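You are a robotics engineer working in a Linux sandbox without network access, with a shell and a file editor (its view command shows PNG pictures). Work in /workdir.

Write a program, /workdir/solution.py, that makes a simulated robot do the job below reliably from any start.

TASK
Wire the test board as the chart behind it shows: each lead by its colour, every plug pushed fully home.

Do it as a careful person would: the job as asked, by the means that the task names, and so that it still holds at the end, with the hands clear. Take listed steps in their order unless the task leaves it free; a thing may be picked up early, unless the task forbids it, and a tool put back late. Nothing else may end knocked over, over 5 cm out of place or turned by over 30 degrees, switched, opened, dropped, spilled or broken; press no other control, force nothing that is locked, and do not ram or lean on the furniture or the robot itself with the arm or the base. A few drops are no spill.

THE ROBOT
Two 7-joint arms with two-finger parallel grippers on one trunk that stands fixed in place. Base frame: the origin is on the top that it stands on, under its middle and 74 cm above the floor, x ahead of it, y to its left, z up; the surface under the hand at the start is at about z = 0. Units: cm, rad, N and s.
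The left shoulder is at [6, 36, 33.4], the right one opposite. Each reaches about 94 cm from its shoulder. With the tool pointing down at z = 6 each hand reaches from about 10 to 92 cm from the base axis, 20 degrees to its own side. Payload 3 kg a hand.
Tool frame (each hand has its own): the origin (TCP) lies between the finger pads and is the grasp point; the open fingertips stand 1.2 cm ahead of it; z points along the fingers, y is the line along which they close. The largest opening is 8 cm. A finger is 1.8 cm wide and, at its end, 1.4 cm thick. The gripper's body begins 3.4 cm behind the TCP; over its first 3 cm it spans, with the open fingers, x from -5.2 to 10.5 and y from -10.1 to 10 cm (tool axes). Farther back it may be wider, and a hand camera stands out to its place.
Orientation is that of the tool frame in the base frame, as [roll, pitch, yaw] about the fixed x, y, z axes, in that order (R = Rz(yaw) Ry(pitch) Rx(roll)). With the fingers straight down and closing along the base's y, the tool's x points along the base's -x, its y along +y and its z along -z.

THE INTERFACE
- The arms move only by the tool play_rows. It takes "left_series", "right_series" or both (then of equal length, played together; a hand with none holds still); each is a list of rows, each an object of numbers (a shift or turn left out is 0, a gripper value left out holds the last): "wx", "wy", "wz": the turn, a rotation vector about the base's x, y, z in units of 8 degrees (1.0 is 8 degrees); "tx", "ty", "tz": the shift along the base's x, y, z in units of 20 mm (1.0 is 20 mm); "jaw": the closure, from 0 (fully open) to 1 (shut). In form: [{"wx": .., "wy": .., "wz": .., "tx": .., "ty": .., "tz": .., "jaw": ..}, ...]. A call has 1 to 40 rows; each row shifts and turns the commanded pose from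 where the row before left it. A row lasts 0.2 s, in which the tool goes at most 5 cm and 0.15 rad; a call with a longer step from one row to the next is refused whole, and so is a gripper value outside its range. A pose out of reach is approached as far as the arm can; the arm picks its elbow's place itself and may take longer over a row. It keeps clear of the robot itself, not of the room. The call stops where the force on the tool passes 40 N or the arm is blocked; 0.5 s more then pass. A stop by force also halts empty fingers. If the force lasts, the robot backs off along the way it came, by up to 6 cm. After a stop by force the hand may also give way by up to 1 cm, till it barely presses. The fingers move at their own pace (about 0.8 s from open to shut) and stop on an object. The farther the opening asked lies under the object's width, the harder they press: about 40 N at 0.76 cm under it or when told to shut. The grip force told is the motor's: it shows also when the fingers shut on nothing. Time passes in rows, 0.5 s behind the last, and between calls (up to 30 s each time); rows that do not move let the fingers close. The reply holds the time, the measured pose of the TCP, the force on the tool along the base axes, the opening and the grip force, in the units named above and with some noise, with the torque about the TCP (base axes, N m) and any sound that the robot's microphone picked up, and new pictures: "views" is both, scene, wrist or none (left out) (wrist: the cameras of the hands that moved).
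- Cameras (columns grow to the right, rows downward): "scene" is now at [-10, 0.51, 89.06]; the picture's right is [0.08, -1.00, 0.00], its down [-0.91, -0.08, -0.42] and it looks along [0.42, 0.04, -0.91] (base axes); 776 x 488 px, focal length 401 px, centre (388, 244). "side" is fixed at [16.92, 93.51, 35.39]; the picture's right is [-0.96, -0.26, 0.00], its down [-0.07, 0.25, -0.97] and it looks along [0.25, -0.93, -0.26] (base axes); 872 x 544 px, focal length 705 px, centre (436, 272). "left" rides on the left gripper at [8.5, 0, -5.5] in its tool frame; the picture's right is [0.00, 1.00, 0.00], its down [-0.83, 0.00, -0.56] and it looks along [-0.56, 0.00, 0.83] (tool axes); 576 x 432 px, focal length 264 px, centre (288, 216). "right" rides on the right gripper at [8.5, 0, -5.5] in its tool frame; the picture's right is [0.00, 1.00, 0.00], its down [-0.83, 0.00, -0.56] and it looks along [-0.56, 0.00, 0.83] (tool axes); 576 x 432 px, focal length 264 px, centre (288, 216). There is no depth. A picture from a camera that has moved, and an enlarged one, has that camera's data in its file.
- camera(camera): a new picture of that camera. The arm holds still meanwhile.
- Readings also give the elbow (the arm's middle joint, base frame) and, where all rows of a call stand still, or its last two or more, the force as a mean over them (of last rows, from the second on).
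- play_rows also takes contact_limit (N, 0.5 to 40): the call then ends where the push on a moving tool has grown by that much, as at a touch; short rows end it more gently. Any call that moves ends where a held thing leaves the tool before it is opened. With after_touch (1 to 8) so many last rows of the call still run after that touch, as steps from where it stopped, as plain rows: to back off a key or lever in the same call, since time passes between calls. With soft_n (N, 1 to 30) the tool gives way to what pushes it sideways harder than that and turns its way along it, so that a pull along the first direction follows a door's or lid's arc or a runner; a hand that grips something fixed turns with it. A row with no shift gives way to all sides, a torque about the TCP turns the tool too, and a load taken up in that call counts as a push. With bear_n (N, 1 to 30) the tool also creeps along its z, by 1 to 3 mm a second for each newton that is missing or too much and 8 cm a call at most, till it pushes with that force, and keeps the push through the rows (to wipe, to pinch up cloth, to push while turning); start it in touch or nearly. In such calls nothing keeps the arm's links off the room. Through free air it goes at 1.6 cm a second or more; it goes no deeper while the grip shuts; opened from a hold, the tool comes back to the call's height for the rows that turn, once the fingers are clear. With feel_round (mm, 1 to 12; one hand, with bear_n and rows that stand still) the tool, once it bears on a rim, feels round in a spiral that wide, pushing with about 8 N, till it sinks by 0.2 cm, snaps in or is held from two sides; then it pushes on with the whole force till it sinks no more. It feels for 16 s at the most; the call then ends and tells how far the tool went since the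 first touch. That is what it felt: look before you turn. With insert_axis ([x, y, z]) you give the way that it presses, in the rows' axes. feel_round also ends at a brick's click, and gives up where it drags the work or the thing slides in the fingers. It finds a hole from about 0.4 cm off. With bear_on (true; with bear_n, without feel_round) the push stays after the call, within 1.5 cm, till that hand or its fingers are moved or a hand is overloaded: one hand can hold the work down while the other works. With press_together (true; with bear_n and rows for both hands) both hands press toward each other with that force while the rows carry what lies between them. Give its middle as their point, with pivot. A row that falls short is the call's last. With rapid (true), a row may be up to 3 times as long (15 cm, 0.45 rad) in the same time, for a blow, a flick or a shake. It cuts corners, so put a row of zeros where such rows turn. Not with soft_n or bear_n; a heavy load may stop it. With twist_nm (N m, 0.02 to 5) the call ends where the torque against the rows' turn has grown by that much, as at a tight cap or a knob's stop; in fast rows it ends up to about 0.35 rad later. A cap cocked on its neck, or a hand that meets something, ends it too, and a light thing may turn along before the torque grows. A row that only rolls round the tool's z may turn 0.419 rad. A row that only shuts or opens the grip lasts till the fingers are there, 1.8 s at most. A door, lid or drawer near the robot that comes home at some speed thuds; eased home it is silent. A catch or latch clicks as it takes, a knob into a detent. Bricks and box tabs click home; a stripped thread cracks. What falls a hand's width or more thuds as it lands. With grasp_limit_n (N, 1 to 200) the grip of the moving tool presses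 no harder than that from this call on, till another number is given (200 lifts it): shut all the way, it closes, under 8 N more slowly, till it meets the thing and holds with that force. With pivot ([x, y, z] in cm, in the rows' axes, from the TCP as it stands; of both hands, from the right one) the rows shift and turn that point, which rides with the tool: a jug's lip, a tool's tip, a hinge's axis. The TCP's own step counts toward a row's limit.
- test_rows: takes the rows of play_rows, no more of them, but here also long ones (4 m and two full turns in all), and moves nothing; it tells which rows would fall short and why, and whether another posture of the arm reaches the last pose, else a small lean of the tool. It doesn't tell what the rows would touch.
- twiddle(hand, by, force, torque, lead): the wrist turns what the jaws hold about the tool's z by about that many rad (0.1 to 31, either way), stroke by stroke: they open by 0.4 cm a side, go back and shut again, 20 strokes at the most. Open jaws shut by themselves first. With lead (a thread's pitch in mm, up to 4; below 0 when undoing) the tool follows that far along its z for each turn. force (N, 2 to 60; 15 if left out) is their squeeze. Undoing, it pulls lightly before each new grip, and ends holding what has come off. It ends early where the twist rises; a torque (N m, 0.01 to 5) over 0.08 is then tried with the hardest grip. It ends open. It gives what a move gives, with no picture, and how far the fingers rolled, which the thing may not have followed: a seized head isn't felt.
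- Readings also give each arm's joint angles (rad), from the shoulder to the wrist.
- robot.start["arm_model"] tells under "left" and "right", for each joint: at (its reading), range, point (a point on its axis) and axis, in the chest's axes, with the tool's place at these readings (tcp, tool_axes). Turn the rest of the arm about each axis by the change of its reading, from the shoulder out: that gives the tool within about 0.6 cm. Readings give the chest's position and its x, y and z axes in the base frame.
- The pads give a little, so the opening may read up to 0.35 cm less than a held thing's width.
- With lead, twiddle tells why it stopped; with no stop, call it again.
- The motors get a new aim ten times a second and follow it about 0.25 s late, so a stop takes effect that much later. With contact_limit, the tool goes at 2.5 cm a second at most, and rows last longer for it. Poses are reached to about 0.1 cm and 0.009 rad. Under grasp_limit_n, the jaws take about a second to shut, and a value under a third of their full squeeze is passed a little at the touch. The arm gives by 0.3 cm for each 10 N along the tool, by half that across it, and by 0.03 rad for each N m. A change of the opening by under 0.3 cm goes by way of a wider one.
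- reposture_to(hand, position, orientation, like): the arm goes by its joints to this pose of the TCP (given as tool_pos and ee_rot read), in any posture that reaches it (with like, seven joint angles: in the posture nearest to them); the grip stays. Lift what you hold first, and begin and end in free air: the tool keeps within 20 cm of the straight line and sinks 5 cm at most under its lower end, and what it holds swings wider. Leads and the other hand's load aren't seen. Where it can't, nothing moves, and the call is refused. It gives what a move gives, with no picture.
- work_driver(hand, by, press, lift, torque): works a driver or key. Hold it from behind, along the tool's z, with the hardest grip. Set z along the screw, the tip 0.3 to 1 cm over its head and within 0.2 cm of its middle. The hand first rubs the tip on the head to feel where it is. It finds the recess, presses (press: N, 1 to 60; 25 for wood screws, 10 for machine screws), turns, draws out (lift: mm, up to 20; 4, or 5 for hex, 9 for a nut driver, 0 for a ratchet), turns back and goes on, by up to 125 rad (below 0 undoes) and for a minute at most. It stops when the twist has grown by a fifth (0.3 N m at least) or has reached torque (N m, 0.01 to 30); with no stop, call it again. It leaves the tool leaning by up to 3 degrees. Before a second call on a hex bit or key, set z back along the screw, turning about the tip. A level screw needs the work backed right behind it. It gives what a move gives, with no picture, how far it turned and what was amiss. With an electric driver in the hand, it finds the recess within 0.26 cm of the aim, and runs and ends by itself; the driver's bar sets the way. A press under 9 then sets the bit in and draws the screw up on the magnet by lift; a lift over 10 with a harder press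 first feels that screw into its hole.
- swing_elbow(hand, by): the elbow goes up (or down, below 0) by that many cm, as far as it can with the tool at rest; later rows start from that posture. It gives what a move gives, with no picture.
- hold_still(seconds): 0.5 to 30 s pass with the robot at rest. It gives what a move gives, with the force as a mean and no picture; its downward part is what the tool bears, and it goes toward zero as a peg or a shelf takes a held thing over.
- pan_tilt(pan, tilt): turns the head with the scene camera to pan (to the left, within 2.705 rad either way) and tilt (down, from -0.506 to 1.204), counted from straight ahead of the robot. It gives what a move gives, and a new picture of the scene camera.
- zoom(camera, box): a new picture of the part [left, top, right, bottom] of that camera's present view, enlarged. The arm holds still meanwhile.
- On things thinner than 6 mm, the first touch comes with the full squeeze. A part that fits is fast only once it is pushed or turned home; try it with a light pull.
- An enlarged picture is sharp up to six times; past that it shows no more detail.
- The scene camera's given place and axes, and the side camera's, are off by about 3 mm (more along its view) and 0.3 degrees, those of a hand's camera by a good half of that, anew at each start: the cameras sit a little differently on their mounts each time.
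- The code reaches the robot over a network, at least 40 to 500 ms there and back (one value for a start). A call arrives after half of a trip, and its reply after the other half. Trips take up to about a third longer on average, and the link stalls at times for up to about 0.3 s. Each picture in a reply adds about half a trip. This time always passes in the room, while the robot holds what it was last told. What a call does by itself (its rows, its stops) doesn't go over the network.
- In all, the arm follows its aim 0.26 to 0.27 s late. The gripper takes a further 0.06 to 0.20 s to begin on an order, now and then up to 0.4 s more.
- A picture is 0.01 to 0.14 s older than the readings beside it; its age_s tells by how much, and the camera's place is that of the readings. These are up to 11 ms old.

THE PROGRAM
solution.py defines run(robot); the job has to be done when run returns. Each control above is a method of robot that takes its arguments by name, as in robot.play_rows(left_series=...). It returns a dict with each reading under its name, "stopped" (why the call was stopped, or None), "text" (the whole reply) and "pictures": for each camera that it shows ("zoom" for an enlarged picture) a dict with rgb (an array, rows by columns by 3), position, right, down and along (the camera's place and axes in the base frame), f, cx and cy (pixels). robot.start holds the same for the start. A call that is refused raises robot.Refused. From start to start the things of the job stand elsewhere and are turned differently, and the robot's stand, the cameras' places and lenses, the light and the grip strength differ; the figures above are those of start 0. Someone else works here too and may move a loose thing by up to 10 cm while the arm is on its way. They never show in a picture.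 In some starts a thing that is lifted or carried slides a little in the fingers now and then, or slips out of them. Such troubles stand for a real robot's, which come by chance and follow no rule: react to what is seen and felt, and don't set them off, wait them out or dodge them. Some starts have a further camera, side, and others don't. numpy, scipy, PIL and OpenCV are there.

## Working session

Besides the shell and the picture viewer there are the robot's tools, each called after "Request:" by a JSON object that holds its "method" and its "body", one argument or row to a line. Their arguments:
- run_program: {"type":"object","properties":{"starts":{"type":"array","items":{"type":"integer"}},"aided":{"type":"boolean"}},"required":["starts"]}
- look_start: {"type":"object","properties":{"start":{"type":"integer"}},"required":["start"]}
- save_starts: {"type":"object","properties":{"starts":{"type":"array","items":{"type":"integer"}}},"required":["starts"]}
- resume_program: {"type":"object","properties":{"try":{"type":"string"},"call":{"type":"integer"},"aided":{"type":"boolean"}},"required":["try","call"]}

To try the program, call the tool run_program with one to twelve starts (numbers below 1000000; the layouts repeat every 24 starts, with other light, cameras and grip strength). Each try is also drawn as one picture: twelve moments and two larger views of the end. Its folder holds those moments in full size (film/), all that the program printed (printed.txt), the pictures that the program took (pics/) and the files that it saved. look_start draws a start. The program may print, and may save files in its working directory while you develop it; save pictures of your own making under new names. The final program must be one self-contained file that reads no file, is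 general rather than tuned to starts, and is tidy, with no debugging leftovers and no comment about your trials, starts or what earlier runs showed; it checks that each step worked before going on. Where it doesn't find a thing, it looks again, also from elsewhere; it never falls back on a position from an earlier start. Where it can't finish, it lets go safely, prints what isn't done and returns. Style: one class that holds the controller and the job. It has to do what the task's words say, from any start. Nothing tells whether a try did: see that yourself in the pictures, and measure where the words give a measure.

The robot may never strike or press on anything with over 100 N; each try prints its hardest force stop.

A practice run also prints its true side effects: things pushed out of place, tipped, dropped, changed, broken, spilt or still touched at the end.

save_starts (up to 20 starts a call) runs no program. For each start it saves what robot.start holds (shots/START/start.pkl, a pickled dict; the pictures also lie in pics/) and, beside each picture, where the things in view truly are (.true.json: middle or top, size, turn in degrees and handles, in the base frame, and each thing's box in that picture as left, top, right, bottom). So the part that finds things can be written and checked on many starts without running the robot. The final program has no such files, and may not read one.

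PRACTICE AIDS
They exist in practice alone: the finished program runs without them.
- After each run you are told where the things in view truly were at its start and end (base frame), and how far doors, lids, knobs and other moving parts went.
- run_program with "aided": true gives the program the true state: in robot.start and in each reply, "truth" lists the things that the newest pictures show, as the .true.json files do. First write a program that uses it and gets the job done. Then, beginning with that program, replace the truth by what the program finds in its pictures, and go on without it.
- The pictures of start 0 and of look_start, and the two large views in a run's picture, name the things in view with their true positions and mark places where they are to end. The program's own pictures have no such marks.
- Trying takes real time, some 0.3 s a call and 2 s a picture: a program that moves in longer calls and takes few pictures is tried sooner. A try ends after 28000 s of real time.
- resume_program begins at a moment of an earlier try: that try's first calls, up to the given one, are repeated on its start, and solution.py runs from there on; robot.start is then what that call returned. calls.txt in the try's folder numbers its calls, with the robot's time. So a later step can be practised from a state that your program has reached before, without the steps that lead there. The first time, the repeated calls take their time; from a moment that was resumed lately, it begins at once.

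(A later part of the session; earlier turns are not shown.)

```bash
cd /workdir && sed -n 400,800p src/30_job.py
```

```text
        harms = np.zeros((len(centres), len(self.plugs)))
        for index, other in enumerate(self.plugs):
            if other is plug.partner:
                harms[:, index] = self.upset(other, centres)
            elif other is not plug:
                swept, pinned = ramp(nearest(self.sweeps[other.colour], centres[:, None]), 2.0, 0.5), pins[other.colour]
                harms[:, index] = (14 * self.trapped(other.colour, centres, yaw, cables) + 2.5 * swept + 5 * pinned
                                   + 8 * swept * pinned + 4 * ramp(np.linalg.norm(centres - other.centre, axis=1), 5.0, 3.5))
        return harms

    def spread(self, plug, places, partners):
        """What counts against a plug lying too near its partner, on the wrong side of it or too far from it."""
        apart = self.from_board(places) - self.from_board(partners)
        return 12 * ramp(plug.side * apart[..., 1], 7.0, 2.0) + 12 * ramp(np.linalg.norm(apart, axis=-1), 22.0, 32.0)

    def prospects(self, plug):
        """For each spot on the table and each loose plug: the cost of laying this one there and wiring that one."""
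        spots, axes = self.spots, tool_axes(self.yaw, LEAN)
        cables = cable_shapes(spots, self.yaw, plug.partner, plug.side)[:, :17]
        lines = np.concatenate([spots[:, None] + np.outer(np.arange(-2, 3), heading(self.yaw)), cables], 1)
        way = np.linalg.norm(spots - plug.centre, axis=1)
        costs = (1 + 0.03 * way + 6 * ramp(way, 4.5, 2.5) + ramp(self.from_board(spots)[:, 0], -19, -27)
                 + 0.2 * self.shifted.count(plug.colour) ** 2 + np.min([strain(hand, spots, axes) for hand in HANDS], 0)
                 + 4.5 * len({colour for colour, _ in plug.covers if self.open_sockets(colour)}))
        pins = dict.fromkeys(COLOURS, 0.0)
        for other in self.plugs:
            if other is not plug:
                costs += 6 * ramp(np.linalg.norm((spots - other.centre) @ turned(self.yaw) / (1.4, 1, 1), axis=1), 5.5, 3.5)
            if other.colour != plug.colour:
                costs += 3 * ramp(nearest(other.distances, spots[:, None]), 2.5, 0.8)
                pins[other.colour] = np.maximum(pins[other.colour], ramp(nearest(other.distances, lines), 1.6, 0.6))
        for colour in set(COLOURS) - {plug.colour}:
            costs += 2 * pins[colour] + 0.8 * self.trapped(colour, spots, self.yaw, cables)
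            if not self.open_sockets(colour):
                costs += 7 * self.trapped(colour, spots, self.yaw, spots[:, None])
        harms = self.harms(plug, spots, self.yaw, cables, pins)
        harms[:, self.rank(plug)] = 0.3 + np.min([strain(hand, spots, axes) + strain(hand, self.before(plug.socket), axes)
                                                  for hand in HANDS], 0)
        return costs[:, None] + harms

    def rank(self, plug):
        return [other is plug for other in self.plugs].index(True)

    def before(self, socket):
        """About where the TCP is as it pushes a plug into this socket."""
        return self.at_board(self.place_of(socket), -2.0, 0.0, 0.8)

    def snags(self, way):
        """What counts against a move that would hook the plug's lead round the wired loops that lie on it."""
        costs, across = [0.0], way.plug.socket.across
        for colour, back in self.loops_on(way.plug):
            left, right = (socket.across for socket in self.sockets if socket.colour == colour)
            if way.kind == self.wire and back > 3.5:
                costs.append(1.5 + 10 * ramp(max(across - left, right - across), 0.0, 8.0))
            elif way.grip.back < max(back + 1.5, BODY[0]):
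                costs.append(9.0)
        return max(costs)

    def work_out(self, way):
        """Finds the grip for a way to move a plug, and its cost for each place where it may end."""
        behind_loops = [grip for grip in way.grips if all(grip[3] >= back + 1.5 for _, back in self.loops_on(way.plug))]
        way.grip, way.costs = self.grip_on(way.hand, way.plug, behind_loops) or self.grip_on(way.hand, way.plug, way.grips), np.inf
        if way.grip:
            way.axes = tool_axes(self.yaw, way.grip.lean)
            way.ends = (self.before(way.plug.socket)[None] if way.kind == self.wire else
                        at_height(self.at_board(self.spots, -way.grip.back), way.grip.position[2]))
            way.costs = way.grip.cost + strain(way.hand, way.ends, way.axes) + self.snags(way)
            for miss in self.misses:
                if miss.plug.socket is way.plug.socket and (miss.kind == self.draw_aside) == (way.kind == self.draw_aside):
                    alike = 1.0 + (miss.kind == way.kind) + (miss.hand == way.hand)
                    way.costs += alike * (1.4 if np.linalg.norm(miss.plug.centre - way.plug.centre) < 3 else 0.3)
        return way

    def best_way(self, ways, gain):
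        """The move to make now, judged by all that it then takes to wire one more plug with the least harm."""
        ways = [way for way in ways if way.grip]
        stays = np.concatenate([plug.harms for plug in self.plugs]) + 12 * np.eye(len(self.plugs))
        moves = np.full((len(self.plugs), len(self.spots), len(self.plugs)), np.inf)
        for way in ways:
            index = self.rank(way.plug)
            if way.kind == self.wire:
                stays[index, index] = min(stays[index, index], way.costs[0])
            else:
                moves[index] = np.minimum(moves[index], way.costs[:, None] + way.plug.prospects)
        # A lead stays as it is, or has one plug moved, or one and then the other.
        sequels, present, least = {}, {}, {}
        for index, plug in enumerate(self.plugs):
            present[plug.colour] = sum(row for row, other in zip(stays, self.plugs) if other.colour == plug.colour)
            sequels[index] = self.spread(plug, self.spots, plug.partner.centre)[:, None] if plug.partner else np.inf
            if plug.partner and len(self.open_sockets(plug.colour)) == 2:
                pairs, mate = self.spread(plug, self.spots[:, None], self.spots), self.rank(plug.partner)
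                sequels[index] = sequels[index] + np.minimum((pairs[..., None] + moves[mate]).min(1), stays[mate])
            least[plug.colour] = np.minimum(least.get(plug.colour, present[plug.colour]), (moves[index] + sequels[index]).min(0))
        urgency = np.array([8.0 * (len(self.open_sockets(plug.colour)) == 1) - 6.0 * (not plug.partner) for plug in self.plugs])
        for way in ways:
            index, colour = self.rank(way.plug), way.plug.colour
            if way.kind == self.wire:
                totals = way.costs + np.delete(stays[:, index], index).sum() - urgency[index]
            else:
                plans = way.costs[:, None] + way.plug.prospects + sequels[index]
                plans[plans > present[colour] - gain] = np.inf
                totals = (plans + sum(least.values()) - least[colour] - urgency).min(1) + 0.02 * way.costs
            way.end, way.cost = (way.ends[np.argmin(totals)], way.axes), totals.min()
        return min((way for way in ways if way.cost < np.inf), key=lambda way: way.cost, default=None)

    def decide(self):
        """The best move that the arms can make: to wire a plug or to lay one aside. None if there is none."""
        ways = []
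        for plug in self.plugs:
            pins = {colour: colour in plug.pins for colour in COLOURS}
            plug.harms, kinds = self.harms(plug, plug.centre[None], plug.yaw, plug.cable[None], pins), [(self.wire, WIRING_GRIPS)]
            if self.loops_on(plug):
                plug.harms += 6.0 * np.array([other is plug.partner for other in self.plugs])
            if plug.partner:
                plug.prospects = self.prospects(plug)
                kinds += [(self.shift, BODY_GRIPS), (self.draw_aside, CABLE_GRIPS)]
            ways += [self.work_out(SimpleNamespace(plug=plug, hand=hand, kind=kind, grips=grips))
                     for hand, (kind, grips) in product(HANDS, kinds)]
        for _ in range(40):
            way = self.best_way(ways, 0.3) or self.best_way(ways, -30.0)
            if not way or self.feasible(way):
                return way
            if way.kind != self.wire and self.reaches(way.hand, *self.approach(way)):
                way.costs[np.linalg.norm(way.ends - way.end[0], axis=1) < 3] = np.inf
            else:
                way.grips = [grip for grip in way.grips if abs(grip[1] - way.grip.skew) > 0.2 or abs(grip[2] - way.grip.lean) > 0.15]
                self.work_out(way)
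        return None

    def approach(self, way):
        grip = way.grip
        return self.flight(self.pose(way.hand), (grip.position + 8 * UP, grip.axes)) + [(grip.position, grip.axes)]

    def feasible(self, way):
        """Whether the arm can make this whole move from where it is; settles how high it carries the plug."""
        approach = self.approach(way)
        for way.height in (HIGH_Z, CARRY_Z)[way.kind != self.wire or bool(way.plug.covers):]:
            poses = self.carry_way(way, approach[-1], way.end)
            clear = way.kind == self.wire or all(self.headroom(position + hand_points(3.0) @ axes.T) > 0
                                                 for position, axes in (poses[0], poses[-1]))
            if clear and self.reaches(way.hand, *approach, *poses):
                return True
        return False

    # ------------------------------------------------------------ handling

    def hover(self, choice):
        hand, grip = choice.hand, choice.grip
        self.fly(hand, grip.position + 8 * UP, grip.axes, opening=grip.opening)
        if not self.feasible(choice):
            raise RuntimeError(f"the {hand} arm has too little room to carry the {choice.plug.colour} plug")

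    def close_on(self, choice, widths):
        """Lowers the fingers round a plug or its cable and shuts them; they should stop between these widths."""
        hand, grip, colour = choice.hand, choice.grip, choice.plug.colour
        self.move(hand, (at_height(grip.position, CARRY_Z), grip.axes))
        self.move(hand, (grip.position, grip.axes), step=0.5, contact_limit=6.0)
        if self.pose(hand)[0][2] > grip.position[2] + 0.6:
            self.let_go(hand, grip.opening)
            raise RuntimeError(f"the fingers met something beside the {colour} lead")
        width = self.set_opening(hand, 0.0)
        if not self.grips(hand, widths):
            self.let_go(hand, grip.opening)
            raise RuntimeError(f"the fingers closed to {width} cm on the {colour} lead")

    def pick(self, choice):
        """Takes a plug off the table, and tells how it sits in the tool's frame."""
        self.hover(choice)
        plug = self.refine(choice.hand, choice.plug)
        grip = grip_pose(plug, choice.grip)
        self.close_on(choice, (ON_SIDE[0], HELD_WIDTH[1]))
        position, axes = self.pose(choice.hand)
        return SimpleNamespace(centre=(plug.centre - position) @ axes * (1, 0, 1), axes=tool_axes(0.0, grip.lean).T)

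    def holding_pose(self, held, centre):
        """The tool's pose that puts the held plug there, level and facing the board."""
        axes = turned(self.yaw) @ held.axes.T
        return centre - axes @ held.centre, axes

    def carry_way(self, choice, start, end):
        """A way between two poses that keeps a held plug clear of the board and the plugs in it.

        It leads as high as the choice asks and the cable allows, so that the cable passes over other leads.
        A plug held by its cable is first drawn out backward from under whatever lies on it.
        """
        plug, grip, way = choice.plug, choice.grip, []
        if choice.kind == self.draw_aside:
            pull = 3.0 + max([0.0, self.from_board(plug.centre)[0] + 10.0]
                             + [back for _, back in self.loops_on(plug) if back < grip.back])
            start = (start[0] + pull * (0.25 * UP - heading(grip.yaw - grip.skew)), start[1])
            way.append(start)
        partner = plug.partner.centre if plug.partner else end[0]
        slack = max(SLACK, np.linalg.norm(end[0] - partner) + 1.0)
        first, last = (self.at_board(position, min(0.0, -8.0 - self.from_board(position)[0])) for position, _ in (start, end))
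        halfway = Rotation.from_matrix([start[1], end[1]]).mean().as_matrix()
        for position, axes in (start, (first, start[1]), ((first + last) / 2, halfway), (last, end[1])):
            height = partner[2] + np.sqrt(max(0.0, slack ** 2 - np.sum((position - partner)[:2] ** 2)))
            way.append((at_height(position, np.clip(height, CARRY_Z, choice.height)), axes))
        return [*way, (at_height(end[0], CARRY_Z - 0.8), end[1]), end]

    def carry(self, choice, end):
        hand = choice.hand
        arrived = self.move(hand, *self.carry_way(choice, self.pose(hand), end), step=1.5, contact_limit=GENTLE)
        if not self.grips(hand):
            raise RuntimeError(f"the {choice.plug.colour} plug slipped out of the fingers")
        if not arrived:
            raise RuntimeError(f"the {choice.plug.colour} lead was held back on its way")

    def insert(self, hand, socket, held):
        """Lines the plug up with its socket and pushes it home; tells whether it was heard to snap in."""
        mouth, tip = socket.seen[hand], BODY[0] + TIP_LENGTH[socket.shape]
        for reach in (3.0, 4.0, 5.0):
            held = self.find_in_hand(hand, socket.colour, held)
            lean = np.arcsin(held.axes[2, 0])
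            if not 0.05 < lean < 0.6:
                raise RuntimeError(f"the {socket.colour} plug has turned in the fingers")
            self.move(hand, self.holding_pose(held, self.at_board(mouth, -tip - 0.35)), step=0.5, contact_limit=8.0)
            self.play(hand, [{"tx": 0.0}] * 3, bear_n=18.0, feel_round=reach, insert_axis=heading(self.yaw).tolist())
            position, axes = self.pose(hand)
            gap = (mouth - position - axes @ held.centre) @ heading(self.yaw) - BODY[0]
            snapped = "snap" in self.state.get("heard", "")
            if self.grips(hand, (1.0, 2.0)) and gap < 0.6:
                return snapped
            self.move(hand, self.holding_pose(held, self.at_board(mouth, -tip - 2.0)), step=0.5)
            if not self.grips(hand, (1.0, 2.0)):
                raise RuntimeError("the plug slipped out of the fingers")
        raise RuntimeError(f"the {socket.colour} plug did not go in")

    def release(self, hand):
        """Opens just enough to clear the plug, and draws the fingers out upward."""
        self.set_opening(hand, 2.05)
        position, axes = self.pose(hand)
        self.move(hand, (self.at_board(position, -0.4, 0.0, 2.6), axes), step=1.0)
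        self.let_go(hand, 3.0)

    def let_go(self, hand, opening):
        """Opens, rises a little and opens wide, so that nothing stays jammed in the fingers; then rises gently."""
        position, axes = self.pose(hand)
        self.set_opening(hand, opening)
        for wider in (2.5, 5.0):
            self.move(hand, (position + 1.5 * UP, axes), step=0.5, contact_limit=GENTLE)
            self.set_opening(hand, min(8.0, opening + wider))
            if self.move(hand, (at_height(position, FLIGHT_Z), axes), step=1.0, contact_limit=GENTLE):
                return

    def put_down(self, choice):
        """Lowers the held plug onto the table. One that is on its side gets room to roll upright."""
        position, axes = self.pose(choice.hand)
        height = choice.grip.position[2] + 2.0 * self.grips(choice.hand, ON_SIDE)
        self.move(choice.hand, (at_height(position, height), axes), step=0.5, contact_limit=GENTLE)
        self.let_go(choice.hand, 3.2)

    def put_back(self, choice):
        """Takes a held plug back to where it lay, as far as its lead allows."""
        hand, grip = choice.hand, choice.grip
        position, axes = self.pose(hand)
        backed = self.at_board(position, min(0.0, -6.0 - self.from_board(position)[0]))
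        self.move(hand, (backed, axes), (at_height(backed, CARRY_Z), axes), (at_height(grip.position, CARRY_Z), grip.axes),
                  step=1.0, contact_limit=GENTLE)
        self.put_down(choice)

    def wire(self, choice):
        hand, socket = choice.hand, choice.plug.socket
        mouth = self.measure(hand, socket)
        held = self.pick(choice)
        if not self.grips(hand, HELD_WIDTH):
            raise RuntimeError(f"the {socket.colour} plug lay on its side")
        self.carry(choice, self.holding_pose(held, self.at_board(mouth, -BODY[0] - TIP_LENGTH[socket.shape] - 2.0)))
        snapped = self.insert(hand, socket, held)
        self.release(hand)
        socket.wired_by = hand
        if not snapped:
            self.secure(socket)

    def shift(self, choice):
        """Lays a plug aside, out of the way of the lead that is to be wired next."""
        self.pick(choice)
        self.lay_down(choice)

    def draw_aside(self, choice):
        """Lays aside a plug that no hand can take as it lies, by its cable."""
        self.hover(choice)
        self.close_on(choice, (0.06, 0.9))
        self.lay_down(choice)

    def lay_down(self, choice):
        self.shifted.append(choice.plug.colour)
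        self.carry(choice, (choice.end[0] + 2 * UP, choice.end[1]))
        self.put_down(choice)

    def press_home(self, socket, gap):
        """Pushes a plug that stands out of its socket, with the fingers astride its boot."""
        hand, axes = socket.wired_by, tool_axes(self.yaw, LEAN)
        behind = self.at_board(socket.seen[hand], -gap - 2 * BODY[0] - 2.4, 0.0, 0.8)
        self.move(hand, (behind + 3 * UP, axes), opening=2.0)
        if self.move(hand, (behind, axes), step=0.5, contact_limit=GENTLE):
            self.set_opening(hand, 1.05)
            self.move(hand, (self.at_board(behind, 0.9), axes), step=0.5, contact_limit=5.0)
            self.play(hand, [{"tx": 0.0}] * 3, bear_n=22.0, feel_round=1.0, insert_axis=heading(self.yaw).tolist())
        position, axes = self.pose(hand)
        self.move(hand, (self.at_board(position, -0.5), axes), (self.at_board(position, -0.5, 0.0, 3.0), axes), step=1.0)

    def secure(self, socket):
        """Looks whether a plug is home and pushes it if not. If it is gone, its socket counts as open."""
        for allowed, pushes_left in ((0.13, 2), (0.17, 1), (0.17, 0)):
            gap = self.gap_at(socket)
            socket.home = gap is not None and gap < allowed
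            if socket.home:
                return
            if gap is not None and pushes_left:
                self.press_home(socket, gap)
                self.doubtful |= gap > 0.17
        if gap is None:
            socket.wired_by = None

    def check(self):
        """Goes over every plug in the board; again if one had come loose, since pushing it may draw on others."""
        for _ in range(3):
            self.doubtful = False
            for hand in HANDS:
                self.park(OTHER[hand])
                for socket in self.sockets:
                    if socket.wired_by == hand:
                        self.secure(socket)
            if not self.doubtful:
                return

    def step(self):
        """Does the next thing that the table calls for."""
        self.survey()
        if self.doubtful:
            self.check()
            self.survey()
        if len(self.plugs) < sum(not socket.wired_by for socket in self.sockets):
            self.search()
        choice = self.plugs and self.decide()
        if not choice:
            return False
        self.misses.append(choice)
        try:
            choice.kind(choice)
        except RuntimeError:
            if self.grips(choice.hand):
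                self.put_back(choice)
            raise
        self.misses.pop()
        return True

    def wire_all(self):
        for hand in HANDS:
            self.park(hand)
        self.read_task()
        self.align_cameras()
        stalls = 0
        for _ in range(40):
            try:
                if not all(socket.wired_by for socket in self.sockets):
                    stalls = 0 if self.step() else stalls + 1
                if all(socket.wired_by for socket in self.sockets):
                    self.check()
            except (RuntimeError, self.robot.Refused) as setback:
                print(f"Trying again: {setback}.")
            if stalls == 2 or all(socket.wired_by for socket in self.sockets):
                break
        if not all(socket.wired_by for socket in self.sockets):
            self.check()

    def run(self):
        try:
            self.wire_all()
        except (RuntimeError, self.robot.Refused) as trouble:
            print(f"Giving up: {trouble}.")
        for hand in HANDS:
            if self.grips(hand):
                self.let_go(hand, 2.6)
            self.park(hand)
        undone = [f"a {socket.colour} plug is not home" for socket in self.sockets if not socket.home]
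        if undone or not self.sockets:
            print(f"Not done: {'; '.join(undone) or 'no lead is wired'}.")


def run(robot):
    Wiring(robot).run()
```

```bash
cd /workdir && cat src/90_dev.py; cat act.sh lg.sh ed.py showf.py outl.py outl2.py
```

```text
# ================= dev hooks
import pickle as _pk, time as _tm, traceback as _tb
np.set_printoptions(precision=2, suppress=True, linewidth=200)
_LOG = open("log.txt", "w"); _JL = open("joints.txt", "w"); _D = SimpleNamespace(calls=0, truth=None, fits=[], w=None, n=0, texts=[])
def _log(*a):
    print(f"[{_D.calls}]", *a, file=_LOG, flush=True)
def _fmt(v):
    if isinstance(v, SimpleNamespace):
        return "{" + " ".join(f"{k}={_fmt(x)}" for k, x in vars(v).items() if k not in ("axes", "seen", "word", "score", "shape", "wired_by", "position", "cost")) + "}"
    if isinstance(v, (float, np.floating)): return f"{v:.2f}"
    if isinstance(v, (list, tuple)): return "(" + " ".join(_fmt(x) for x in v) + ")"
    if isinstance(v, np.ndarray) and v.ndim > 1: return "M"
    return str(v)
class _Robot:
    def __init__(s, r):
        s.r, s.start, s.Refused = r, r.start, r.Refused
    def __getattr__(s, name):
        f = getattr(s.r, name)
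        def g(**k):
            try:
                out = f(**k)
            except s.r.Refused as e:
                _log("REFUSED", name, e); raise
            _D.calls += 1
            if out.get("truth"): _D.truth = out["truth"]
            if name in ("play_rows", "reposture_to") and (out.get("stopped") or out.get("heard") or name != "play_rows"):
                h = "left" if "left_series" in k or k.get("hand") == "left" else "right"
                _log("   ", name, h, out[h + "_tool_pos"], out[h + "_contact_force"], out[h + "_width"], (out.get("stopped") or "").split(": ")[-1][:60], out.get("heard", ""), out.get(f"the {h} tool went since the first touch", ""))
            if name == "play_rows":
                h = "left" if "left_series" in k else "right"
                print(_D.calls, h[0], out[h + "_tool_pos"], out[h + "_joint angles"], out[h + "_contact_force"], out[h + "_width"], file=_JL, flush=True)
            if name == "test_rows" and "short" in out["text"]: _log("   ", out["text"][:200])
            return out
        return g
def _wrap(name, before=False):
    f = getattr(Wiring, name)
    def g(self, *a, **k):
        if before: _log(">", name, _fmt(a))
        try:
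            out = f(self, *a, **k)
        except RuntimeError as e:
            _log("!", name, e); raise
        if not before: _log(name, _fmt(out))
        return out
    setattr(Wiring, name, g)
for _n in ("measure", "gap_at", "set_opening"): _wrap(_n)
def _ch_txt(c):
    p = c.plug
    t = f"{c.kind.__name__} {p.colour[0]}{'L' if p.side > 0 else 'R'}({p.centre[0]:.0f},{p.centre[1]:.0f}) {(c.hand or '-')[0]} {c.cost:.1f}"
    if c.kind.__name__ != "wire": t += f" ->({c.end[0][0]:.0f},{c.end[0][1]:.0f})"
    return t
def _act(name):
    f = getattr(Wiring, name)
    def g(self, c):
        _log(">", _ch_txt(c), f"sk{c.grip.skew:.2f} ln{c.grip.lean} bk{c.grip.back} sl{c.grip.slack} cl{c.grip.clear:.2f} g{c.grip.cost:.1f}{' lo' if name == 'wire' and c.height < 10 else ''}" if c.grip else "")
        try:
            f(self, c)
        except RuntimeError as e:
            _log("!", e); raise
    g.__name__ = name
    setattr(Wiring, name, g)
for _n in ("wire", "shift", "draw_aside"): _act(_n)
for _n in ("press_home", "search", "check"): _wrap(_n, True)
_fit = fit_plug
def fit_plug(pic, shade, colour, poses, spread):
    out = _fit(pic, shade, colour, poses, spread)
    _D.colour, _D.shade = colour, shade
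    c, a = poses(np.zeros((1, len(spread))))
    _D.fits.append(dict(call=_D.calls, centre0=c[0], axes0=a[0], centre=out.centre, axes=out.axes, score=out.score, n=len(spread), kind=_tb.extract_stack()[-2].name, colour=_D.colour, shade=_D.shade))
    _pk.dump(_D.fits, open("fits.pkl", "wb"))
    t = ""
    things = _D.truth.get("things", _D.truth) if isinstance(_D.truth, dict) else _D.truth
    P = [x for x in things or [] if x["name"] == _D.colour + " plug"]
    if P:
        x = min(P, key=lambda x: np.linalg.norm(out.centre - x["centre"]))
        t = f"err {out.centre + 0.15 * out.axes[:, 0] - x['centre']} tilt {x.get('tilt')} rise {np.degrees(np.arcsin(out.axes[2, 0])):.1f}"
    _log("   fit", out.values, f"{out.score:.2f}", t)
    return out
_ch = Wiring.decide
def _choices(self):
    _log("plugs", " ".join(f"{p.colour[0]}({p.centre[0]:.0f},{p.centre[1]:.0f},{np.degrees(p.yaw):.0f}{'|' + ''.join(c[0] + '%.0f' % b for c, b in p.covers) if p.covers else ''}{'?%.1f' % p.score if p.score < 1.1 else ''})" for p in self.plugs))
    m = self.maps
    im = np.stack([m["blue"] + m["white"], m["green"] + m["yellow"] + m["white"], m["red"] + m["yellow"] + m["white"]], -1)
    cv2.imwrite(f"map_{_D.calls:03d}.png", np.clip(im * 255, 0, 255).astype(np.uint8))
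    return _ch(self)
Wiring.decide = _choices
_step = Wiring.step
def _st(self):
    _pk.dump({k: v for k, v in vars(self).items() if k not in ("robot", "read_task", "align_cameras", "state", "misses", "maps", "plugs", "sweeps")} | dict(misses=[]), open(f"state_{_D.calls:03d}.pkl", "wb"))
    return _step(self)
Wiring.step = _st
def _resumed(robot):
    w = Wiring.__new__(Wiring)
    path = open("/workdir/resume.txt").read().strip()
    vars(w).update(_pk.load(open(path, "rb")))
    _D.calls = int(path[-7:-4])
    w.robot, w.state, w.plugs, w.sweeps = _Robot(robot), robot.start, [], {}
    w.read_task = w.align_cameras = lambda: None
    return w
def run(robot):
    w = Wiring(_Robot(robot)) if robot.start["time_s"] == 0 else _resumed(robot)
    try:
        w.run()
    finally:
        _log("end", w.state["time_s"], [s.wired_by and s.wired_by[0] for s in w.sockets])
        print("calls", _D.calls, "time", w.state["time_s"], "wired", sum(bool(s.wired_by) for s in w.sockets))
#!/bin/sh
# actions and setbacks of a run
grep -e "\] >" -e "\] !" -e "play_rows.*\(pop\|thud\|force\|left the\)" -e "gap_at" $1/log.txt | grep -v -e "gap_at -0" -e "gap_at 0.0" -e "no room" -e "changed by as much" | sed -e 's/ sk[-0-9.]*//; s/ ln[-0-9.]*//; s/ bk0[.0-9]*//; s/ sl[0-9.]*//; s/ cl[0-9.]*//; s/ g0.[0-9]//; s/  */ /g; s/] > /]/; s/shift //; s/wire /W/; s/draw_aside /~/; s/ ->/>/; s/! the /!/' | cut -c1-${2:-60} | tr '\n' ' '; echo
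#!/bin/sh
grep -v -e "] measure" -e "reposture" -e "set_opening 2.0" -e "set_opening 1.9" -e "set_opening 1.6" -e "sank and bears.*snap" $1/log.txt | sed -e 's/colour=//g; s/centre=//g; s/ *opening=[0-9.]*//; s/  */ /g' | cut -c1-${2:-170}
class F:
    def __init__(s,p): s.p=p; s.s=open(p).read()
    def rep(s,a,b):
        assert s.s.count(a)==1,(s.s.count(a),a); s.s=s.s.replace(a,b); s.w()
    def between(s,a,b,new):
        i=s.s.index(a); s.s=s.s[:i]+new+s.s[s.s.index(b,i):]; s.w()
    def w(s): open(s.p,'w').write(s.s)
H,V,J,D=(F('src/'+n+'.py') for n in ('10_head','20_vision','30_job','90_dev'))
# python showf.py run:call ... (fit pictures with match view)
from showfit import *
ims=[]
for a in sys.argv[1:]:
    run,c=a.split(':'); run='runs/'+run
    f=[f for f in pickle.load(open(run+'/fits.pkl','rb')) if f['call']==int(c)][0]; p=load(zooms(run)[int(c)]); im=p['rgb'].copy()
    boxdraw(im,p,f['centre'],f['axes'],(255,0,255)); cv2.putText(im,f"{a[4:]} {f['score']:.2f}",(5,25),0,.8,(255,255,0),2)
    ims+=[im,np.dstack([plug_view(p,f['shade'],f['colour'],f['centre0'])[...,0]*255]*3).astype(np.uint8)]
sv(cv2.resize(grid(ims,6),None,fx=.5,fy=.5,interpolation=cv2.INTER_AREA),'a')
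import sys,re,glob,pickle,numpy as np
rows=[]
for run in sys.argv[1:]:
    try: F={f['call']:f for f in pickle.load(open(run+'/fits.pkl','rb'))}
    except Exception: continue
    R=[]
    for l in open(run+'/log.txt'):
        m=re.match(r'\[(\d+)\]\s+fit \[(.*?)\] (\S+) err \[(.*?)\] tilt (\d+) rise (\S+)',l)
        if m and int(m[1]) in F:
            f=F[int(m[1])]; R.append((run,int(m[1]),f['kind'],f['colour'],float(m[3]),np.array(m[4].split(),float),int(m[5]),float(m[6])))
    rows+=R
for k in ('refine','find_in_hand','gap_at'):
    for c in ('white','red','green','blue','yellow'):
        S=[r for r in rows if r[2]==k and r[3]==c and r[4]>.4]
        E=np.array([r[5] for r in S]); print(k,c,len(S),'sd',E.std(0).round(2),'score p10',np.percentile([r[4] for r in S],10).round(2))
for r in rows:
    if r[4]>.4 and (np.abs(r[5][:2]).max()>.55 or (r[2]=='find_in_hand' and abs(abs(r[6]-90)-abs(r[7]))>5)): print(r[0][5:],*r[1:])
import sys,re,glob,pickle,numpy as np
np.set_printoptions(precision=2,suppress=True)
rows=[]
for run in sys.argv[1:]:
    try: F={f['call']:f for f in pickle.load(open(run+'/fits.pkl','rb'))}
    except Exception: continue
    for l in open(run+'/log.txt'):
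        m=re.match(r'\[(\d+)\]\s+fit \[(.*?)\] (\S+) err \[(.*?)\] tilt (\d+) rise (\S+)',l)
        if m and int(m[1]) in F:
            f=F[int(m[1])]; rows.append((run,f,np.array(m[2].split(),float),float(m[3]),np.array(m[4].split(),float),int(m[5])))
for c in ('white','red','green','blue','yellow'):
    S=[r for r in rows if r[1]['kind']=='refine' and r[1]['colour']==c and r[3]>.4]
    E0=np.array([(r[4]-r[1]['centre']+r[1]['centre0'])@r[1]['axes'] for r in S]); E=np.array([r[4]@r[1]['axes'] for r in S])
    print(c,'map along/across',E0.mean(0)[:2],E0.std(0)[:2],np.abs(E0[:,0]).max().round(2),'fit',E.mean(0)[:2],E.std(0)[:2])
for run,f,v,s,e,t in rows:
    if f['kind']=='find_in_hand' and (abs(t-90)>5 or abs(v[0])>.55 or abs(v[2])>.4): print(run[5:],f['call'],f['colour'],v,s,e,t)
```

Request:
{"method": "run_program", "body": {
  "starts": [48,49,52,55],
  "aided": true
}}

```text
start 48: the program ran to its end; ended at 1269 s after 506 calls; force stops 0; side effects: none; picture: runs/020_start48/film.png
truly, at the start (base frame, cm): green lead middle [29.9, 10.4, 0.3]; green plug middle [36.0, 20.1, 0.8], turned -54.0 degrees; green plug middle [42.1, 11.6, 0.8], turned -54.0 degrees; yellow lead middle [16.2, -4.6, 0.5]; yellow plug middle [27.2, -1.6, 0.8], turned -100.0 degrees; yellow plug middle [26.4, -10.4, 0.8], turned -95.0 degrees; blue lead middle [26.5, 30.4, 0.3]; blue plug middle [34.0, 39.6, 0.8], turned -65.0 degrees; blue plug middle [38.3, 30.2, 0.8], turned -65.0 degrees; white lead middle [22.0, -4.0, 0.3]; white plug middle [30.7, 4.0, 0.8], turned -76.0 degrees; white plug middle [33.7, -6.0, 0.8], turned -72.0 degrees; red lead middle [14.3, -17.6, 0.3]; red plug middle [26.0, -17.2, 0.8], turned -115.0 degrees; red plug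 middle [21.7, -26.7, 0.8], turned -115.0 degrees; wiring chart middle [64.0, 2.1, 13.3], turned -89.0 degrees
truly, at the end (base frame, cm): green lead middle [33.6, 20.6, 1.9]; green plug middle [43.7, 28.0, 4.0], turned -90.0 degrees; green plug middle [43.7, 11.7, 4.0], turned -92.0 degrees; yellow lead middle [33.8, -0.4, 1.8]; yellow plug middle [43.7, 8.3, 4.0], turned -91.0 degrees; yellow plug middle [43.7, -9.5, 4.0], turned -90.0 degrees; blue lead middle [33.5, 12.2, 2.0]; blue plug middle [43.7, 19.5, 4.0], turned -90.0 degrees; blue plug middle [43.7, 5.0, 4.0], turned -90.0 degrees; white lead middle [34.0, -8.1, 1.9]; white plug middle [43.7, 1.6, 4.0], turned -89.0 degrees; white plug middle [43.7, -18.0, 4.0], turned -90.0 degrees; red lead middle [34.9, -14.1, 2.5]; red plug middle [43.6, -1.6, 4.0], turned -90.0 degrees; red plug middle [43.5, -26.5, 4.1], turned -90.0 degrees
Trying again: the white plug has turned in the fingers.
Trying again: the white plug slipped out of the fingers.
Trying again: the yellow plug has turned in the fingers.
Trying again: the yellow plug has turned in the fingers.
Trying again: the blue plug has turned in the fingers.
calls 506 time 1268.8 wired 10

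start 49: the program ran to its end; ended at 1279 s after 488 calls; force stops 0; side effects: none; picture: runs/020_start49/film.png
truly, at the start (base frame, cm): green lead middle [17.2, 10.6, 0.4]; green plug middle [27.1, 16.8, 0.8], turned -84.0 degrees; green plug middle [28.5, 6.6, 0.8], turned -84.0 degrees; yellow lead middle [23.4, -9.1, 0.3]; yellow plug middle [33.6, -3.0, 0.8], turned -85.0 degrees; yellow plug middle [34.5, -13.4, 0.8], turned -85.0 degrees; blue lead middle [29.9, 36.8, 0.3]; blue plug middle [40.8, 41.5, 0.8], turned -93.0 degrees; blue plug middle [40.3, 31.1, 0.8], turned -93.0 degrees; white lead middle [25.1, 13.5, 0.3]; white plug middle [35.1, 19.9, 0.8], turned -83.0 degrees; white plug middle [36.3, 9.6, 0.8], turned -83.0 degrees; red lead middle [33.2, -31.6, 0.3]; red plug middle [41.7, -23.6, 0.8], turned -73.0 degrees; red plug middle [44.7, -33.5, 0.8], turned -73.0 degrees; wiring chart middle [63.0, 11.4, 13.3], turned -91.0 degrees
truly, at the end (base frame, cm): green lead middle [33.6, 25.0, 2.1]; green plug middle [43.7, 33.0, 4.0], turned -90.0 degrees; green plug middle [43.7, 16.7, 4.0], turned -92.0 degrees; yellow lead middle [33.8, 4.3, 2.1]; yellow plug middle [43.7, 13.3, 4.1], turned -90.0 degrees; yellow plug middle [43.7, -4.5, 4.0], turned -90.0 degrees; blue lead middle [33.5, 17.2, 1.9]; blue plug middle [43.7, 24.5, 4.0], turned -90.0 degrees; blue plug middle [43.7, 9.9, 4.0], turned -88.0 degrees; white lead middle [34.2, -3.7, 1.8]; white plug middle [43.7, 6.7, 4.0], turned -89.0 degrees; white plug middle [43.7, -13.0, 4.0], turned -90.0 degrees; red lead middle [35.1, -9.1, 1.8]; red plug middle [43.6, 3.4, 4.0], turned -89.0 degrees; red plug middle [43.6, -21.5, 4.0], turned -90.0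 degrees
Trying again: the white plug has turned in the fingers.
Trying again: the green plug has turned in the fingers.
Trying again: the yellow plug has turned in the fingers.
calls 488 time 1278.6 wired 10

start 52: the program ran to its end; ended at 1809 s after 727 calls; force stops 0; side effects: none; picture: runs/020_start52/film.png
truly, at the start (base frame, cm): green lead middle [22.3, 12.6, 0.3]; green plug middle [31.0, 20.7, 0.8], turned -73.0 degrees; green plug middle [34.0, 10.7, 0.8], turned -73.0 degrees; yellow lead middle [30.7, -14.3, 0.3]; yellow plug middle [42.0, -10.6, 0.8], turned -98.0 degrees; yellow plug middle [40.7, -20.9, 0.8], turned -98.0 degrees; blue lead middle [26.5, 32.1, 0.3]; blue plug middle [35.9, 39.4, 0.8], turned -78.0 degrees; blue plug middle [38.0, 29.2, 0.8], turned -78.0 degrees; white lead middle [29.0, 4.6, 0.3]; white plug middle [41.0, 9.6, 0.8], turned -110.0 degrees; white plug middle [37.6, -0.2, 0.8], turned -110.0 degrees; red lead middle [22.8, -30.3, 0.3]; red plug middle [31.7, -22.7, 0.8], turned -76.0 degrees; red plug middle [34.2, -32.8, 0.8], turned -76.0 degrees; wiring chart middle [63.0, 2.9, 13.3], turned -91.0 degrees
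truly, at the end (base frame, cm): green lead middle [33.6, 19.9, 1.9]; green plug middle [43.7, 28.0, 4.0], turned -90.0 degrees; green plug middle [43.7, 11.7, 4.0], turned -91.0 degrees; yellow lead middle [33.8, -0.7, 1.9]; yellow plug middle [43.7, 8.3, 4.0], turned -90.0 degrees; yellow plug middle [43.8, -9.5, 4.0], turned -90.0 degrees; blue lead middle [33.5, 12.3, 2.0]; blue plug middle [43.7, 19.6, 4.0], turned -91.0 degrees; blue plug middle [43.7, 5.0, 4.0], turned -90.0 degrees; white lead middle [34.8, -10.5, 1.8]; white plug middle [43.5, 1.6, 4.0], turned -87.0 degrees; white plug middle [43.7, -17.9, 3.9], turned -92.0 degrees; red lead middle [34.9, -14.2, 3.6]; red plug middle [43.6, -1.6, 4.0], turned -90.0 degrees; red plug middle [43.5, -26.5, 4.0], turned -90.0 degrees
Trying again: the green plug has turned in the fingers.
Trying again: the blue plug has turned in the fingers.
Trying again: the yellow plug has turned in the fingers.
Trying again: the fingers met something beside the white lead.
Trying again: the right arm has too little room to carry the white plug.
Trying again: the fingers closed to 0.0 cm on the white lead.
Trying again: the fingers met something beside the white lead.
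Trying again: the fingers closed to 0.0 cm on the white lead.
Trying again: the fingers closed to 0.01 cm on the white lead.
Trying again: the right arm has too little room to carry the white plug.
Trying again: the fingers met something beside the white lead.
Trying again: the fingers closed to 0.0 cm on the white lead.
Trying again: the white lead was held back on its way.
Trying again: the right arm has too little room to carry the white plug.
Trying again: the white lead was held back on its way.
Trying again: the fingers met something beside the white lead.
Trying again: the fingers closed to 0.0 cm on the white lead.
Trying again: the fingers closed to 0.0 cm on the white lead.
Not done: a white plug is not home; a white plug is not home.
calls 727 time 1809.3 wired 8

start 55: the program ran to its end; ended at 704 s after 327 calls; force stops 0; side effects: none; picture: runs/020_start55/film.png
truly, at the start (base frame, cm): green lead middle [30.0, 4.2, 0.3]; green plug middle [40.3, 10.0, 0.8], turned -87.0 degrees; green plug middle [40.9, -0.4, 0.8], turned -87.0 degrees; yellow lead middle [19.6, -19.1, 0.3]; yellow plug middle [28.0, -10.6, 0.8], turned -71.0 degrees; yellow plug middle [31.4, -20.5, 0.8], turned -71.0 degrees; blue lead middle [33.5, 35.8, 0.3]; blue plug middle [45.2, 34.2, 0.8], turned -124.0 degrees; blue plug middle [39.5, 25.5, 0.8], turned -124.0 degrees; white lead middle [29.9, -17.3, 0.4]; white plug middle [41.3, -13.2, 0.8], turned -99.0 degrees; white plug middle [39.6, -23.5, 0.8], turned -99.0 degrees; red lead middle [31.1, -44.4, 0.3]; red plug middle [41.2, -38.5, 0.8], turned -86.0 degrees; red plug middle [41.9, -48.9, 0.8], turned -86.0 degrees; wiring chart middle [62.4, -5.1, 13.3], turned -87.0 degrees
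truly, at the end (base frame, cm): green lead middle [33.6, 10.1, 1.9]; green plug middle [43.7, 18.0, 4.0], turned -89.0 degrees; green plug middle [43.7, 1.7, 4.0], turned -94.0 degrees; yellow lead middle [33.8, -10.6, 2.0]; yellow plug middle [43.7, -1.7, 4.0], turned -90.0 degrees; yellow plug middle [43.8, -19.5, 4.0], turned -90.0 degrees; blue lead middle [33.5, 2.1, 2.0]; blue plug middle [43.7, 9.5, 4.1], turned -90.0 degrees; blue plug middle [43.7, -5.1, 4.0], turned -87.0 degrees; white lead middle [34.1, -18.4, 1.9]; white plug middle [43.7, -8.3, 4.0], turned -91.0 degrees; white plug middle [43.8, -28.0, 4.0], turned -90.0 degrees; red lead middle [34.9, -23.9, 2.4]; red plug middle [43.6, -11.6, 4.0], turned -90.0 degrees; red plug middle [43.6, -36.5, 3.9], turned -90.0 degrees
Trying again: the right hand fell short of its aim.
calls 327 time 703.7 wired 10
```

```bash
cd /workdir && ./act.sh runs/020_start52; grep -n -B1 -A3 "gap_at None" runs/020_start52/log.txt | cut -c1-170 | head -60; for r in 48 49 52 55; do echo == $r; grep -A6 ODD runs/020_start$r/log.txt | grep -e ODD -e " fit " -e "!" | cut -c1-130; done
```

```text
[17]yL(42,-11) l 5.2>(25,-10) [34]yR(40,-21) l 3.4>(28,-17) [50]yL(25,-8) l 4.2>(22,-5) [67]WwR(37,-0) l 1.8 [94]WwL(37,2) l -6.4 [121]bR(38,29) r 1.2>(32,31) [137]WgL(31,21) r 0.0 [151] !green plug has turned in the fingers [161]WgR(35,11) r 0.0 [188]gL(32,21) l -4.2>(35,23) [204]WgL(35,24) r -7.1 [224]bL(35,39) l 3.4>(38,44) [240]WbR(32,31) r 0.6 [254] !blue plug has turned in the fingers [264]~yR(29,-16) l 6.7>(22,-20) bk3.0 g3.2 [279]WyR(26,-20) l 0.0 [305]WyL(23,-3) l -8.0 [321] !yellow plug has turned in the fingers [338]WyL(23,-3) l -3.8 [359]WrR(34,-33) l 0.5 [385]WrL(33,-20) l -6.3 g1.7 [428]bL(34,34) l 13.8>(38,44) g2.2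 [444]WbR(33,30) r 5.4 [465]WbL(34,32) r -8.0 [489] gap_at 0.23 [489]press_home ({colour=blue across=17.68 home=False} 0.23) [497]check () [502] gap_at None [504] gap_at None [506] gap_at None [512] gap_at None [514] gap_at None [516] gap_at None [531]~wR(44,-19) l 22.7>(25,-13) bk3.0 g3.7 [539] !fingers met something beside the white lead [543]~wR(44,-19) r 26.6>(22,-7) bk4.0 g4.0 [545] !right arm has too little room to carry the white plug [549]~wL(44,2) l 27.8>(18,-8) bk10.0 g8.2 [558] !fingersosed to 0.0 cm on the white lead [562]~wR(44,-19) l 29.8>(25,-13) bk3.0 g3.6 [570] !fingers met something beside the white lead [575]~wL(44,2) r 30.6>(16,-7) bk10.0 g7.3 [584] !fingersosed to 0.0 cm on the white lead [588]~wL(44,2) l 33.7>(18,-8) bk10.0 g6.9 [597] !fingersosed to 0.01 cm on the white lead [601]~wR(44,-19) r 33.7>(22,-7) bk4.0 g4.0 [603] !right arm has too little room to carry the white plug [607]~wR(44,-19) l 36.9>(25,-13) bk3.0 g3.6 [615] !fingers met something beside the white lead [619]~wL(44,2) r 37.3>(16,-7) bk10.0 g7.0 [628] !fingersosed to 0.0 cm on the white lead [632]~wL(44,2) l 40.7>(18,-8) bk10.0 g6.9 [638] !white lead was held back on its way [648]~wR(44,-19) r 40.8>(22,-7) bk4.0 g4.0 [650] !right arm has too little room to carry the white plug [654]~wL(44,2) r 43.4>(18,-7) bk8.0 g5.7 [660] !white lead was held back on its way [670]~wR(44,-19) l 44.8>(25,-13) bk3.0 g3.7 [678] !fingers met something beside the white lead [682]~wR(44,-19) r 48.4>(21,-7) bk5.0 g3.8 [691] !fingersosed to 0.0 cm on the white lead [695]~wL(44,2) l 49.8>(21,-8) bk7.0 g8.0 [704] !fingersosed to 0.0 cm on the white lead [709]check () 
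224-[502]    fit [-0.04 -0.   -0.  ] 0.15 err [-0.06  0.08  0.01] tilt 89 rise 0.0
225:[502] gap_at None
226-[504]    fit [-0.01  0.01 -0.  ] 0.15 err [-0.04  0.09  0.01] tilt 89 rise 0.0
227:[504] gap_at None
228-[506]    fit [-0.07  0.    0.  ] 0.15 err [-0.09  0.09  0.01] tilt 89 rise 0.0
229:[506] gap_at None
230-[508]    fit [0.11 0.   0.  ] 0.92 err [ 0.19  0.1  -0.01] tilt 89 rise 0.0
231-[508] gap_at -0.11
232-[510]    fit [-0.05  0.    0.  ] 0.81 err [-0.14  0.09 -0.01] tilt 90 rise 0.0
--
234-[512]    fit [ 0.08  0.02 -0.  ] 0.32 err [0.02 0.09 0.01] tilt 90 rise 0.0
235:[512] gap_at None
236-[514]    fit [ 0.06  0.01 -0.  ] 0.31 err [0.   0.09 0.01] tilt 90 rise 0.0
237:[514] gap_at None
238-[516]    fit [0.02 0.03 0.  ] 0.31 err [-0.03  0.1   0.01] tilt 90 rise 0.0
239:[516] gap_at None
240-[518]    fit [-0.01  0.03 -0.  ] 0.90 err [0.17 0.12 0.01] tilt 90 rise 0.0
241-[518] gap_at 0.01
242-[521]    fit [0.07 0.05 0.  ] 0.89 err [ 0.19  0.07 -0.06] tilt 89 rise 0.0
== 48
[45] ODD pitch -19 back 0.25
[47]    fit [ 0.06 -0.06 -0.29 -0.33] 0.80 err [ 0.3  -0.02  0.02] tilt 72 rise -18.7
[71] ODD pitch -9 back 0.03
[73]    fit [-0.03 -0.14 -0.07 -0.15] 0.86 err [ 0.1  -0.16  0.04] tilt 82 rise -8.2
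[132] ODD pitch -7 back 0.02
[134]    fit [ 0.08 -0.19 -0.17 -0.09] 0.83 err [ 0.19 -0.21 -0.1 ] tilt 84 rise -4.9
[159] ODD pitch 7 back -0.24
[161]    fit [ 0.29 -0.17  0.08  0.2 ] 0.71 err [ 0.23 -0.19 -0.04] tilt 99 rise 11.2
[161] ! the white plug has turned in the fingers
[183] ODD pitch 7 back 0.09
[184] ! the white plug slipped out of the fingers
[192]    fit [-0.43 -0.15  0.01] 0.88 err [ 0.01 -0.15 -0.01] tilt 90 rise -0.0
[195] ODD pitch -11 back -0.26
[197]    fit [-0.11 -0.16 -0.26 -0.18] 0.84 err [ 0.17 -0.12 -0.09] tilt 79 rise -9.8
[222] ODD pitch -16 back 0.41
[224]    fit [ 0.14 -0.03 -0.26 -0.27] 0.92 err [ 0.22 -0.02  0.04] tilt 75 rise -15.3
[250] ODD pitch 17 back -0.16
[252]    fit [ 0.01 -0.03  0.08  0.27] 0.81 err [ 0.17 -0.02  0.07] tilt 107 rise 15.2
[252] ! the yellow plug has turned in the fingers
[298] ODD pitch 14 back 0.11
[300]    fit [ 0.23 -0.14  0.24  0.22] 0.87 err [ 0.   -0.13  0.09] tilt 104 rise 12.4
[300] ! the yellow plug has turned in the fingers
[360] ODD pitch 3 back 0.45
[362]    fit [ 0.55 -0.1   0.07  0.09] 0.79 err [ 0.29 -0.07 -0.  ] tilt 94 rise 5.4
[386] ODD pitch 8 back 0.23
[388]    fit [ 0.36 -0.18  0.26  0.13] 0.81 err [ 0.18 -0.21  0.1 ] tilt 98 rise 7.5
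[429] ODD pitch 6 back -0.37
[431]    fit [-0.01 -0.05 -0.22  0.14] 0.88 err [ 0.23 -0.07  0.03] tilt 100 rise 8.0
[455] ODD pitch 18 back 0.01
[457]    fit [ 0.27 -0.01  0.26  0.27] 0.80 err [ 0.14 -0.03  0.15] tilt 109 rise 15.0
[457] ! the blue plug has turned in the fingers
== 49
[62] ODD pitch -16 back -0.28
[64]    fit [-0.53 -0.07 -0.1  -0.28] 0.91 err [ 0.17 -0.08 -0.17] tilt 74 rise -16.2
[89] ODD pitch -18 back -0.28
[91]    fit [-0.76 -0.07 -0.03 -0.37] 0.87 err [-0.03 -0.1  -0.14] tilt 71 rise -20.8
[147] ODD pitch 8 back -0.03
[149]    fit [ 0.45 -0.06 -0.01  0.21] 0.76 err [ 0.27 -0.05 -0.27] tilt 99 rise 12.3
[149] ! the white plug has turned in the fingers
[188] ODD pitch 8 back -0.11
[190]    fit [0.21 0.08 0.07 0.15] 0.71 err [0.28 0.1  0.03] tilt 97 rise 8.4
[215] ODD pitch -21 back 0.30
[217]    fit [ 0.39 -0.08 -0.51 -0.35] 0.80 err [ 0.27 -0.05 -0.25] tilt 69 rise -20.3
[242] ODD pitch -6 back -0.55
[244]    fit [-0.82  0.09 -0.02 -0.1 ] 0.90 err [0.13 0.1  0.08] tilt 84 rise -5.8
[254]    fit [-0.3   0.    0.01] 0.88 err [0.  0.1 0.1] tilt 89 rise -0.0
[292] ODD pitch -18 back -0.51
[294]    fit [-0.57  0.1  -0.08 -0.31] 0.91 err [0.07 0.1  0.12] tilt 72 rise -18.2
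[322] ODD pitch 15 back -0.64
[324]    fit [-0.13  0.09  0.16  0.26] 0.89 err [-0.03  0.1   0.12] tilt 104 rise 14.6
[349] ODD pitch 17 back -0.25
[351]    fit [0.26 0.07 0.17 0.26] 0.83 err [0.09 0.09 0.05] tilt 107 rise 15.5
[351] ! the green plug has turned in the fingers
[368] ODD pitch -5 back 0.44
[370]    fit [ 0.48  0.09 -0.21 -0.09] 0.88 err [0.18 0.06 0.06] tilt 85 rise -4.7
[410] ODD pitch 20 back -0.32
[412]    fit [ 0.16 -0.06  0.13  0.29] 0.81 err [ 0.01 -0.05 -0.21] tilt 109 rise 16.8
[412] ! the yellow plug has turned in the fingers
[455] ODD pitch -19 back 0.52
[457]    fit [ 0.14 -0.09 -0.4  -0.32] 0.87 err [ 0.11 -0.04 -0.11] tilt 71 rise -18.3
== 52
[79] ODD pitch -16 back 0.34
[81]    fit [ 0.5   0.07 -0.46 -0.26] 0.79 err [ 0.25  0.12 -0.1 ] tilt 75 rise -15.0
[106] ODD pitch -3 back 0.17
[108]    fit [ 0.5   0.11 -0.21  0.  ] 0.84 err [ 0.28  0.08 -0.16] tilt 87 rise 0.1
[149] ODD pitch 11 back -0.59
[151]    fit [-0.07 -0.04  0.13  0.16] 0.87 err [ 0.1   0.01 -0.04] tilt 101 rise 9.5
[151] ! the green plug has turned in the fingers
[173] ODD pitch -19 back -0.12
[175]    fit [-0.26 -0.   -0.23 -0.33] 0.86 err [ 0.18  0.02 -0.13] tilt 71 rise -18.6
[252] ODD pitch 26 back 0.25
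[254]    fit [ 0.81 -0.03  0.3   0.44] 0.78 err [ 0.13  0.   -0.05] tilt 116 rise 25.4
[254] ! the blue plug has turned in the fingers
[291] ODD pitch 2 back 0.24
[293]    fit [0.1  0.06 0.08 0.02] 0.92 err [-0.06  0.05  0.07] tilt 92 rise 0.8
[319] ODD pitch 21 back -0.33
[321]    fit [-0.09  0.06  0.11  0.28] 0.83 err [0.01 0.02 0.06] tilt 111 rise 16.4
[321] ! the yellow plug has turned in the fingers
[371] ODD pitch -9 back -0.53
[373]    fit [-0.71  0.09 -0.02 -0.17] 0.90 err [ 0.14  0.13 -0.01] tilt 81 rise -9.4
[397] ODD pitch -9 back -0.25
[399]    fit [ 0.07  0.07 -0.43 -0.16] 0.82 err [0.18 0.09 0.05] tilt 82 rise -9.1
[451] ODD pitch -0 back -0.51
[453]    fit [-0.37 -0.   -0.25  0.  ] 0.89 err [ 0.09 -0.02  0.03] tilt 90 rise -0.0
[477] ODD pitch -21 back -0.58
[479]    fit [-0.94 -0.04  0.05 -0.36] 0.89 err [ 0.06 -0.    0.  ] tilt 70 rise -20.3
[489]    fit [-0.23  0.04  0.  ] 0.91 err [ 0.17  0.05 -0.14] tilt 88 rise 0.0
== 55
[29] ODD pitch -15 back 0.16
[31]    fit [ 0.08  0.19 -0.3  -0.25] 0.87 err [ 0.31  0.14 -0.06] tilt 75 rise -14.7
[56] ODD pitch 7 back 0.23
[58]    fit [ 0.66 -0.1   0.03  0.15] 0.68 err [-0.03 -0.11 -0.02] tilt 98 rise 8.6
[82] ODD pitch -21 back 0.06
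[84]    fit [-0.24  0.18 -0.19 -0.32] 0.89 err [0.25 0.15 0.06] tilt 71 rise -18.1
[109] ODD pitch -5 back 0.52
[111]    fit [ 0.48  0.16 -0.43 -0.07] 0.89 err [0.36 0.21 0.02] tilt 85 rise -3.9
[146] ODD pitch -11 back -0.60
[148]    fit [-0.72 -0.08 -0.19 -0.18] 0.86 err [-0.06 -0.09  0.05] tilt 78 rise -10.4
[172] ODD pitch 1 back 0.37
[174]    fit [ 0.44 -0.11 -0.01  0.01] 0.63 err [-0.26 -0.1   0.06] tilt 91 rise 0.4
[198] ODD pitch 1 back 0.32
[200]    fit [ 0.34 -0.06  0.02  0.01] 0.78 err [-0.29 -0.04  0.18] tilt 91 rise 0.5
[224] ODD pitch 2 back 0.53
[226]    fit [ 0.52 -0.06  0.06  0.01] 0.78 err [-0.3  -0.07  0.12] tilt 92 rise 0.4
[263] ODD pitch -0 back -0.05
[265]    fit [ 0.17 -0.08  0.05  0.08] 0.84 err [-0.21 -0.04  0.15] tilt 97 rise 4.9
[291] ODD pitch 4 back 0.60
[293]    fit [ 0.3  -0.13  0.14  0.07] 0.80 err [-0.46 -0.14  0.28] tilt 97 rise 4.0
```

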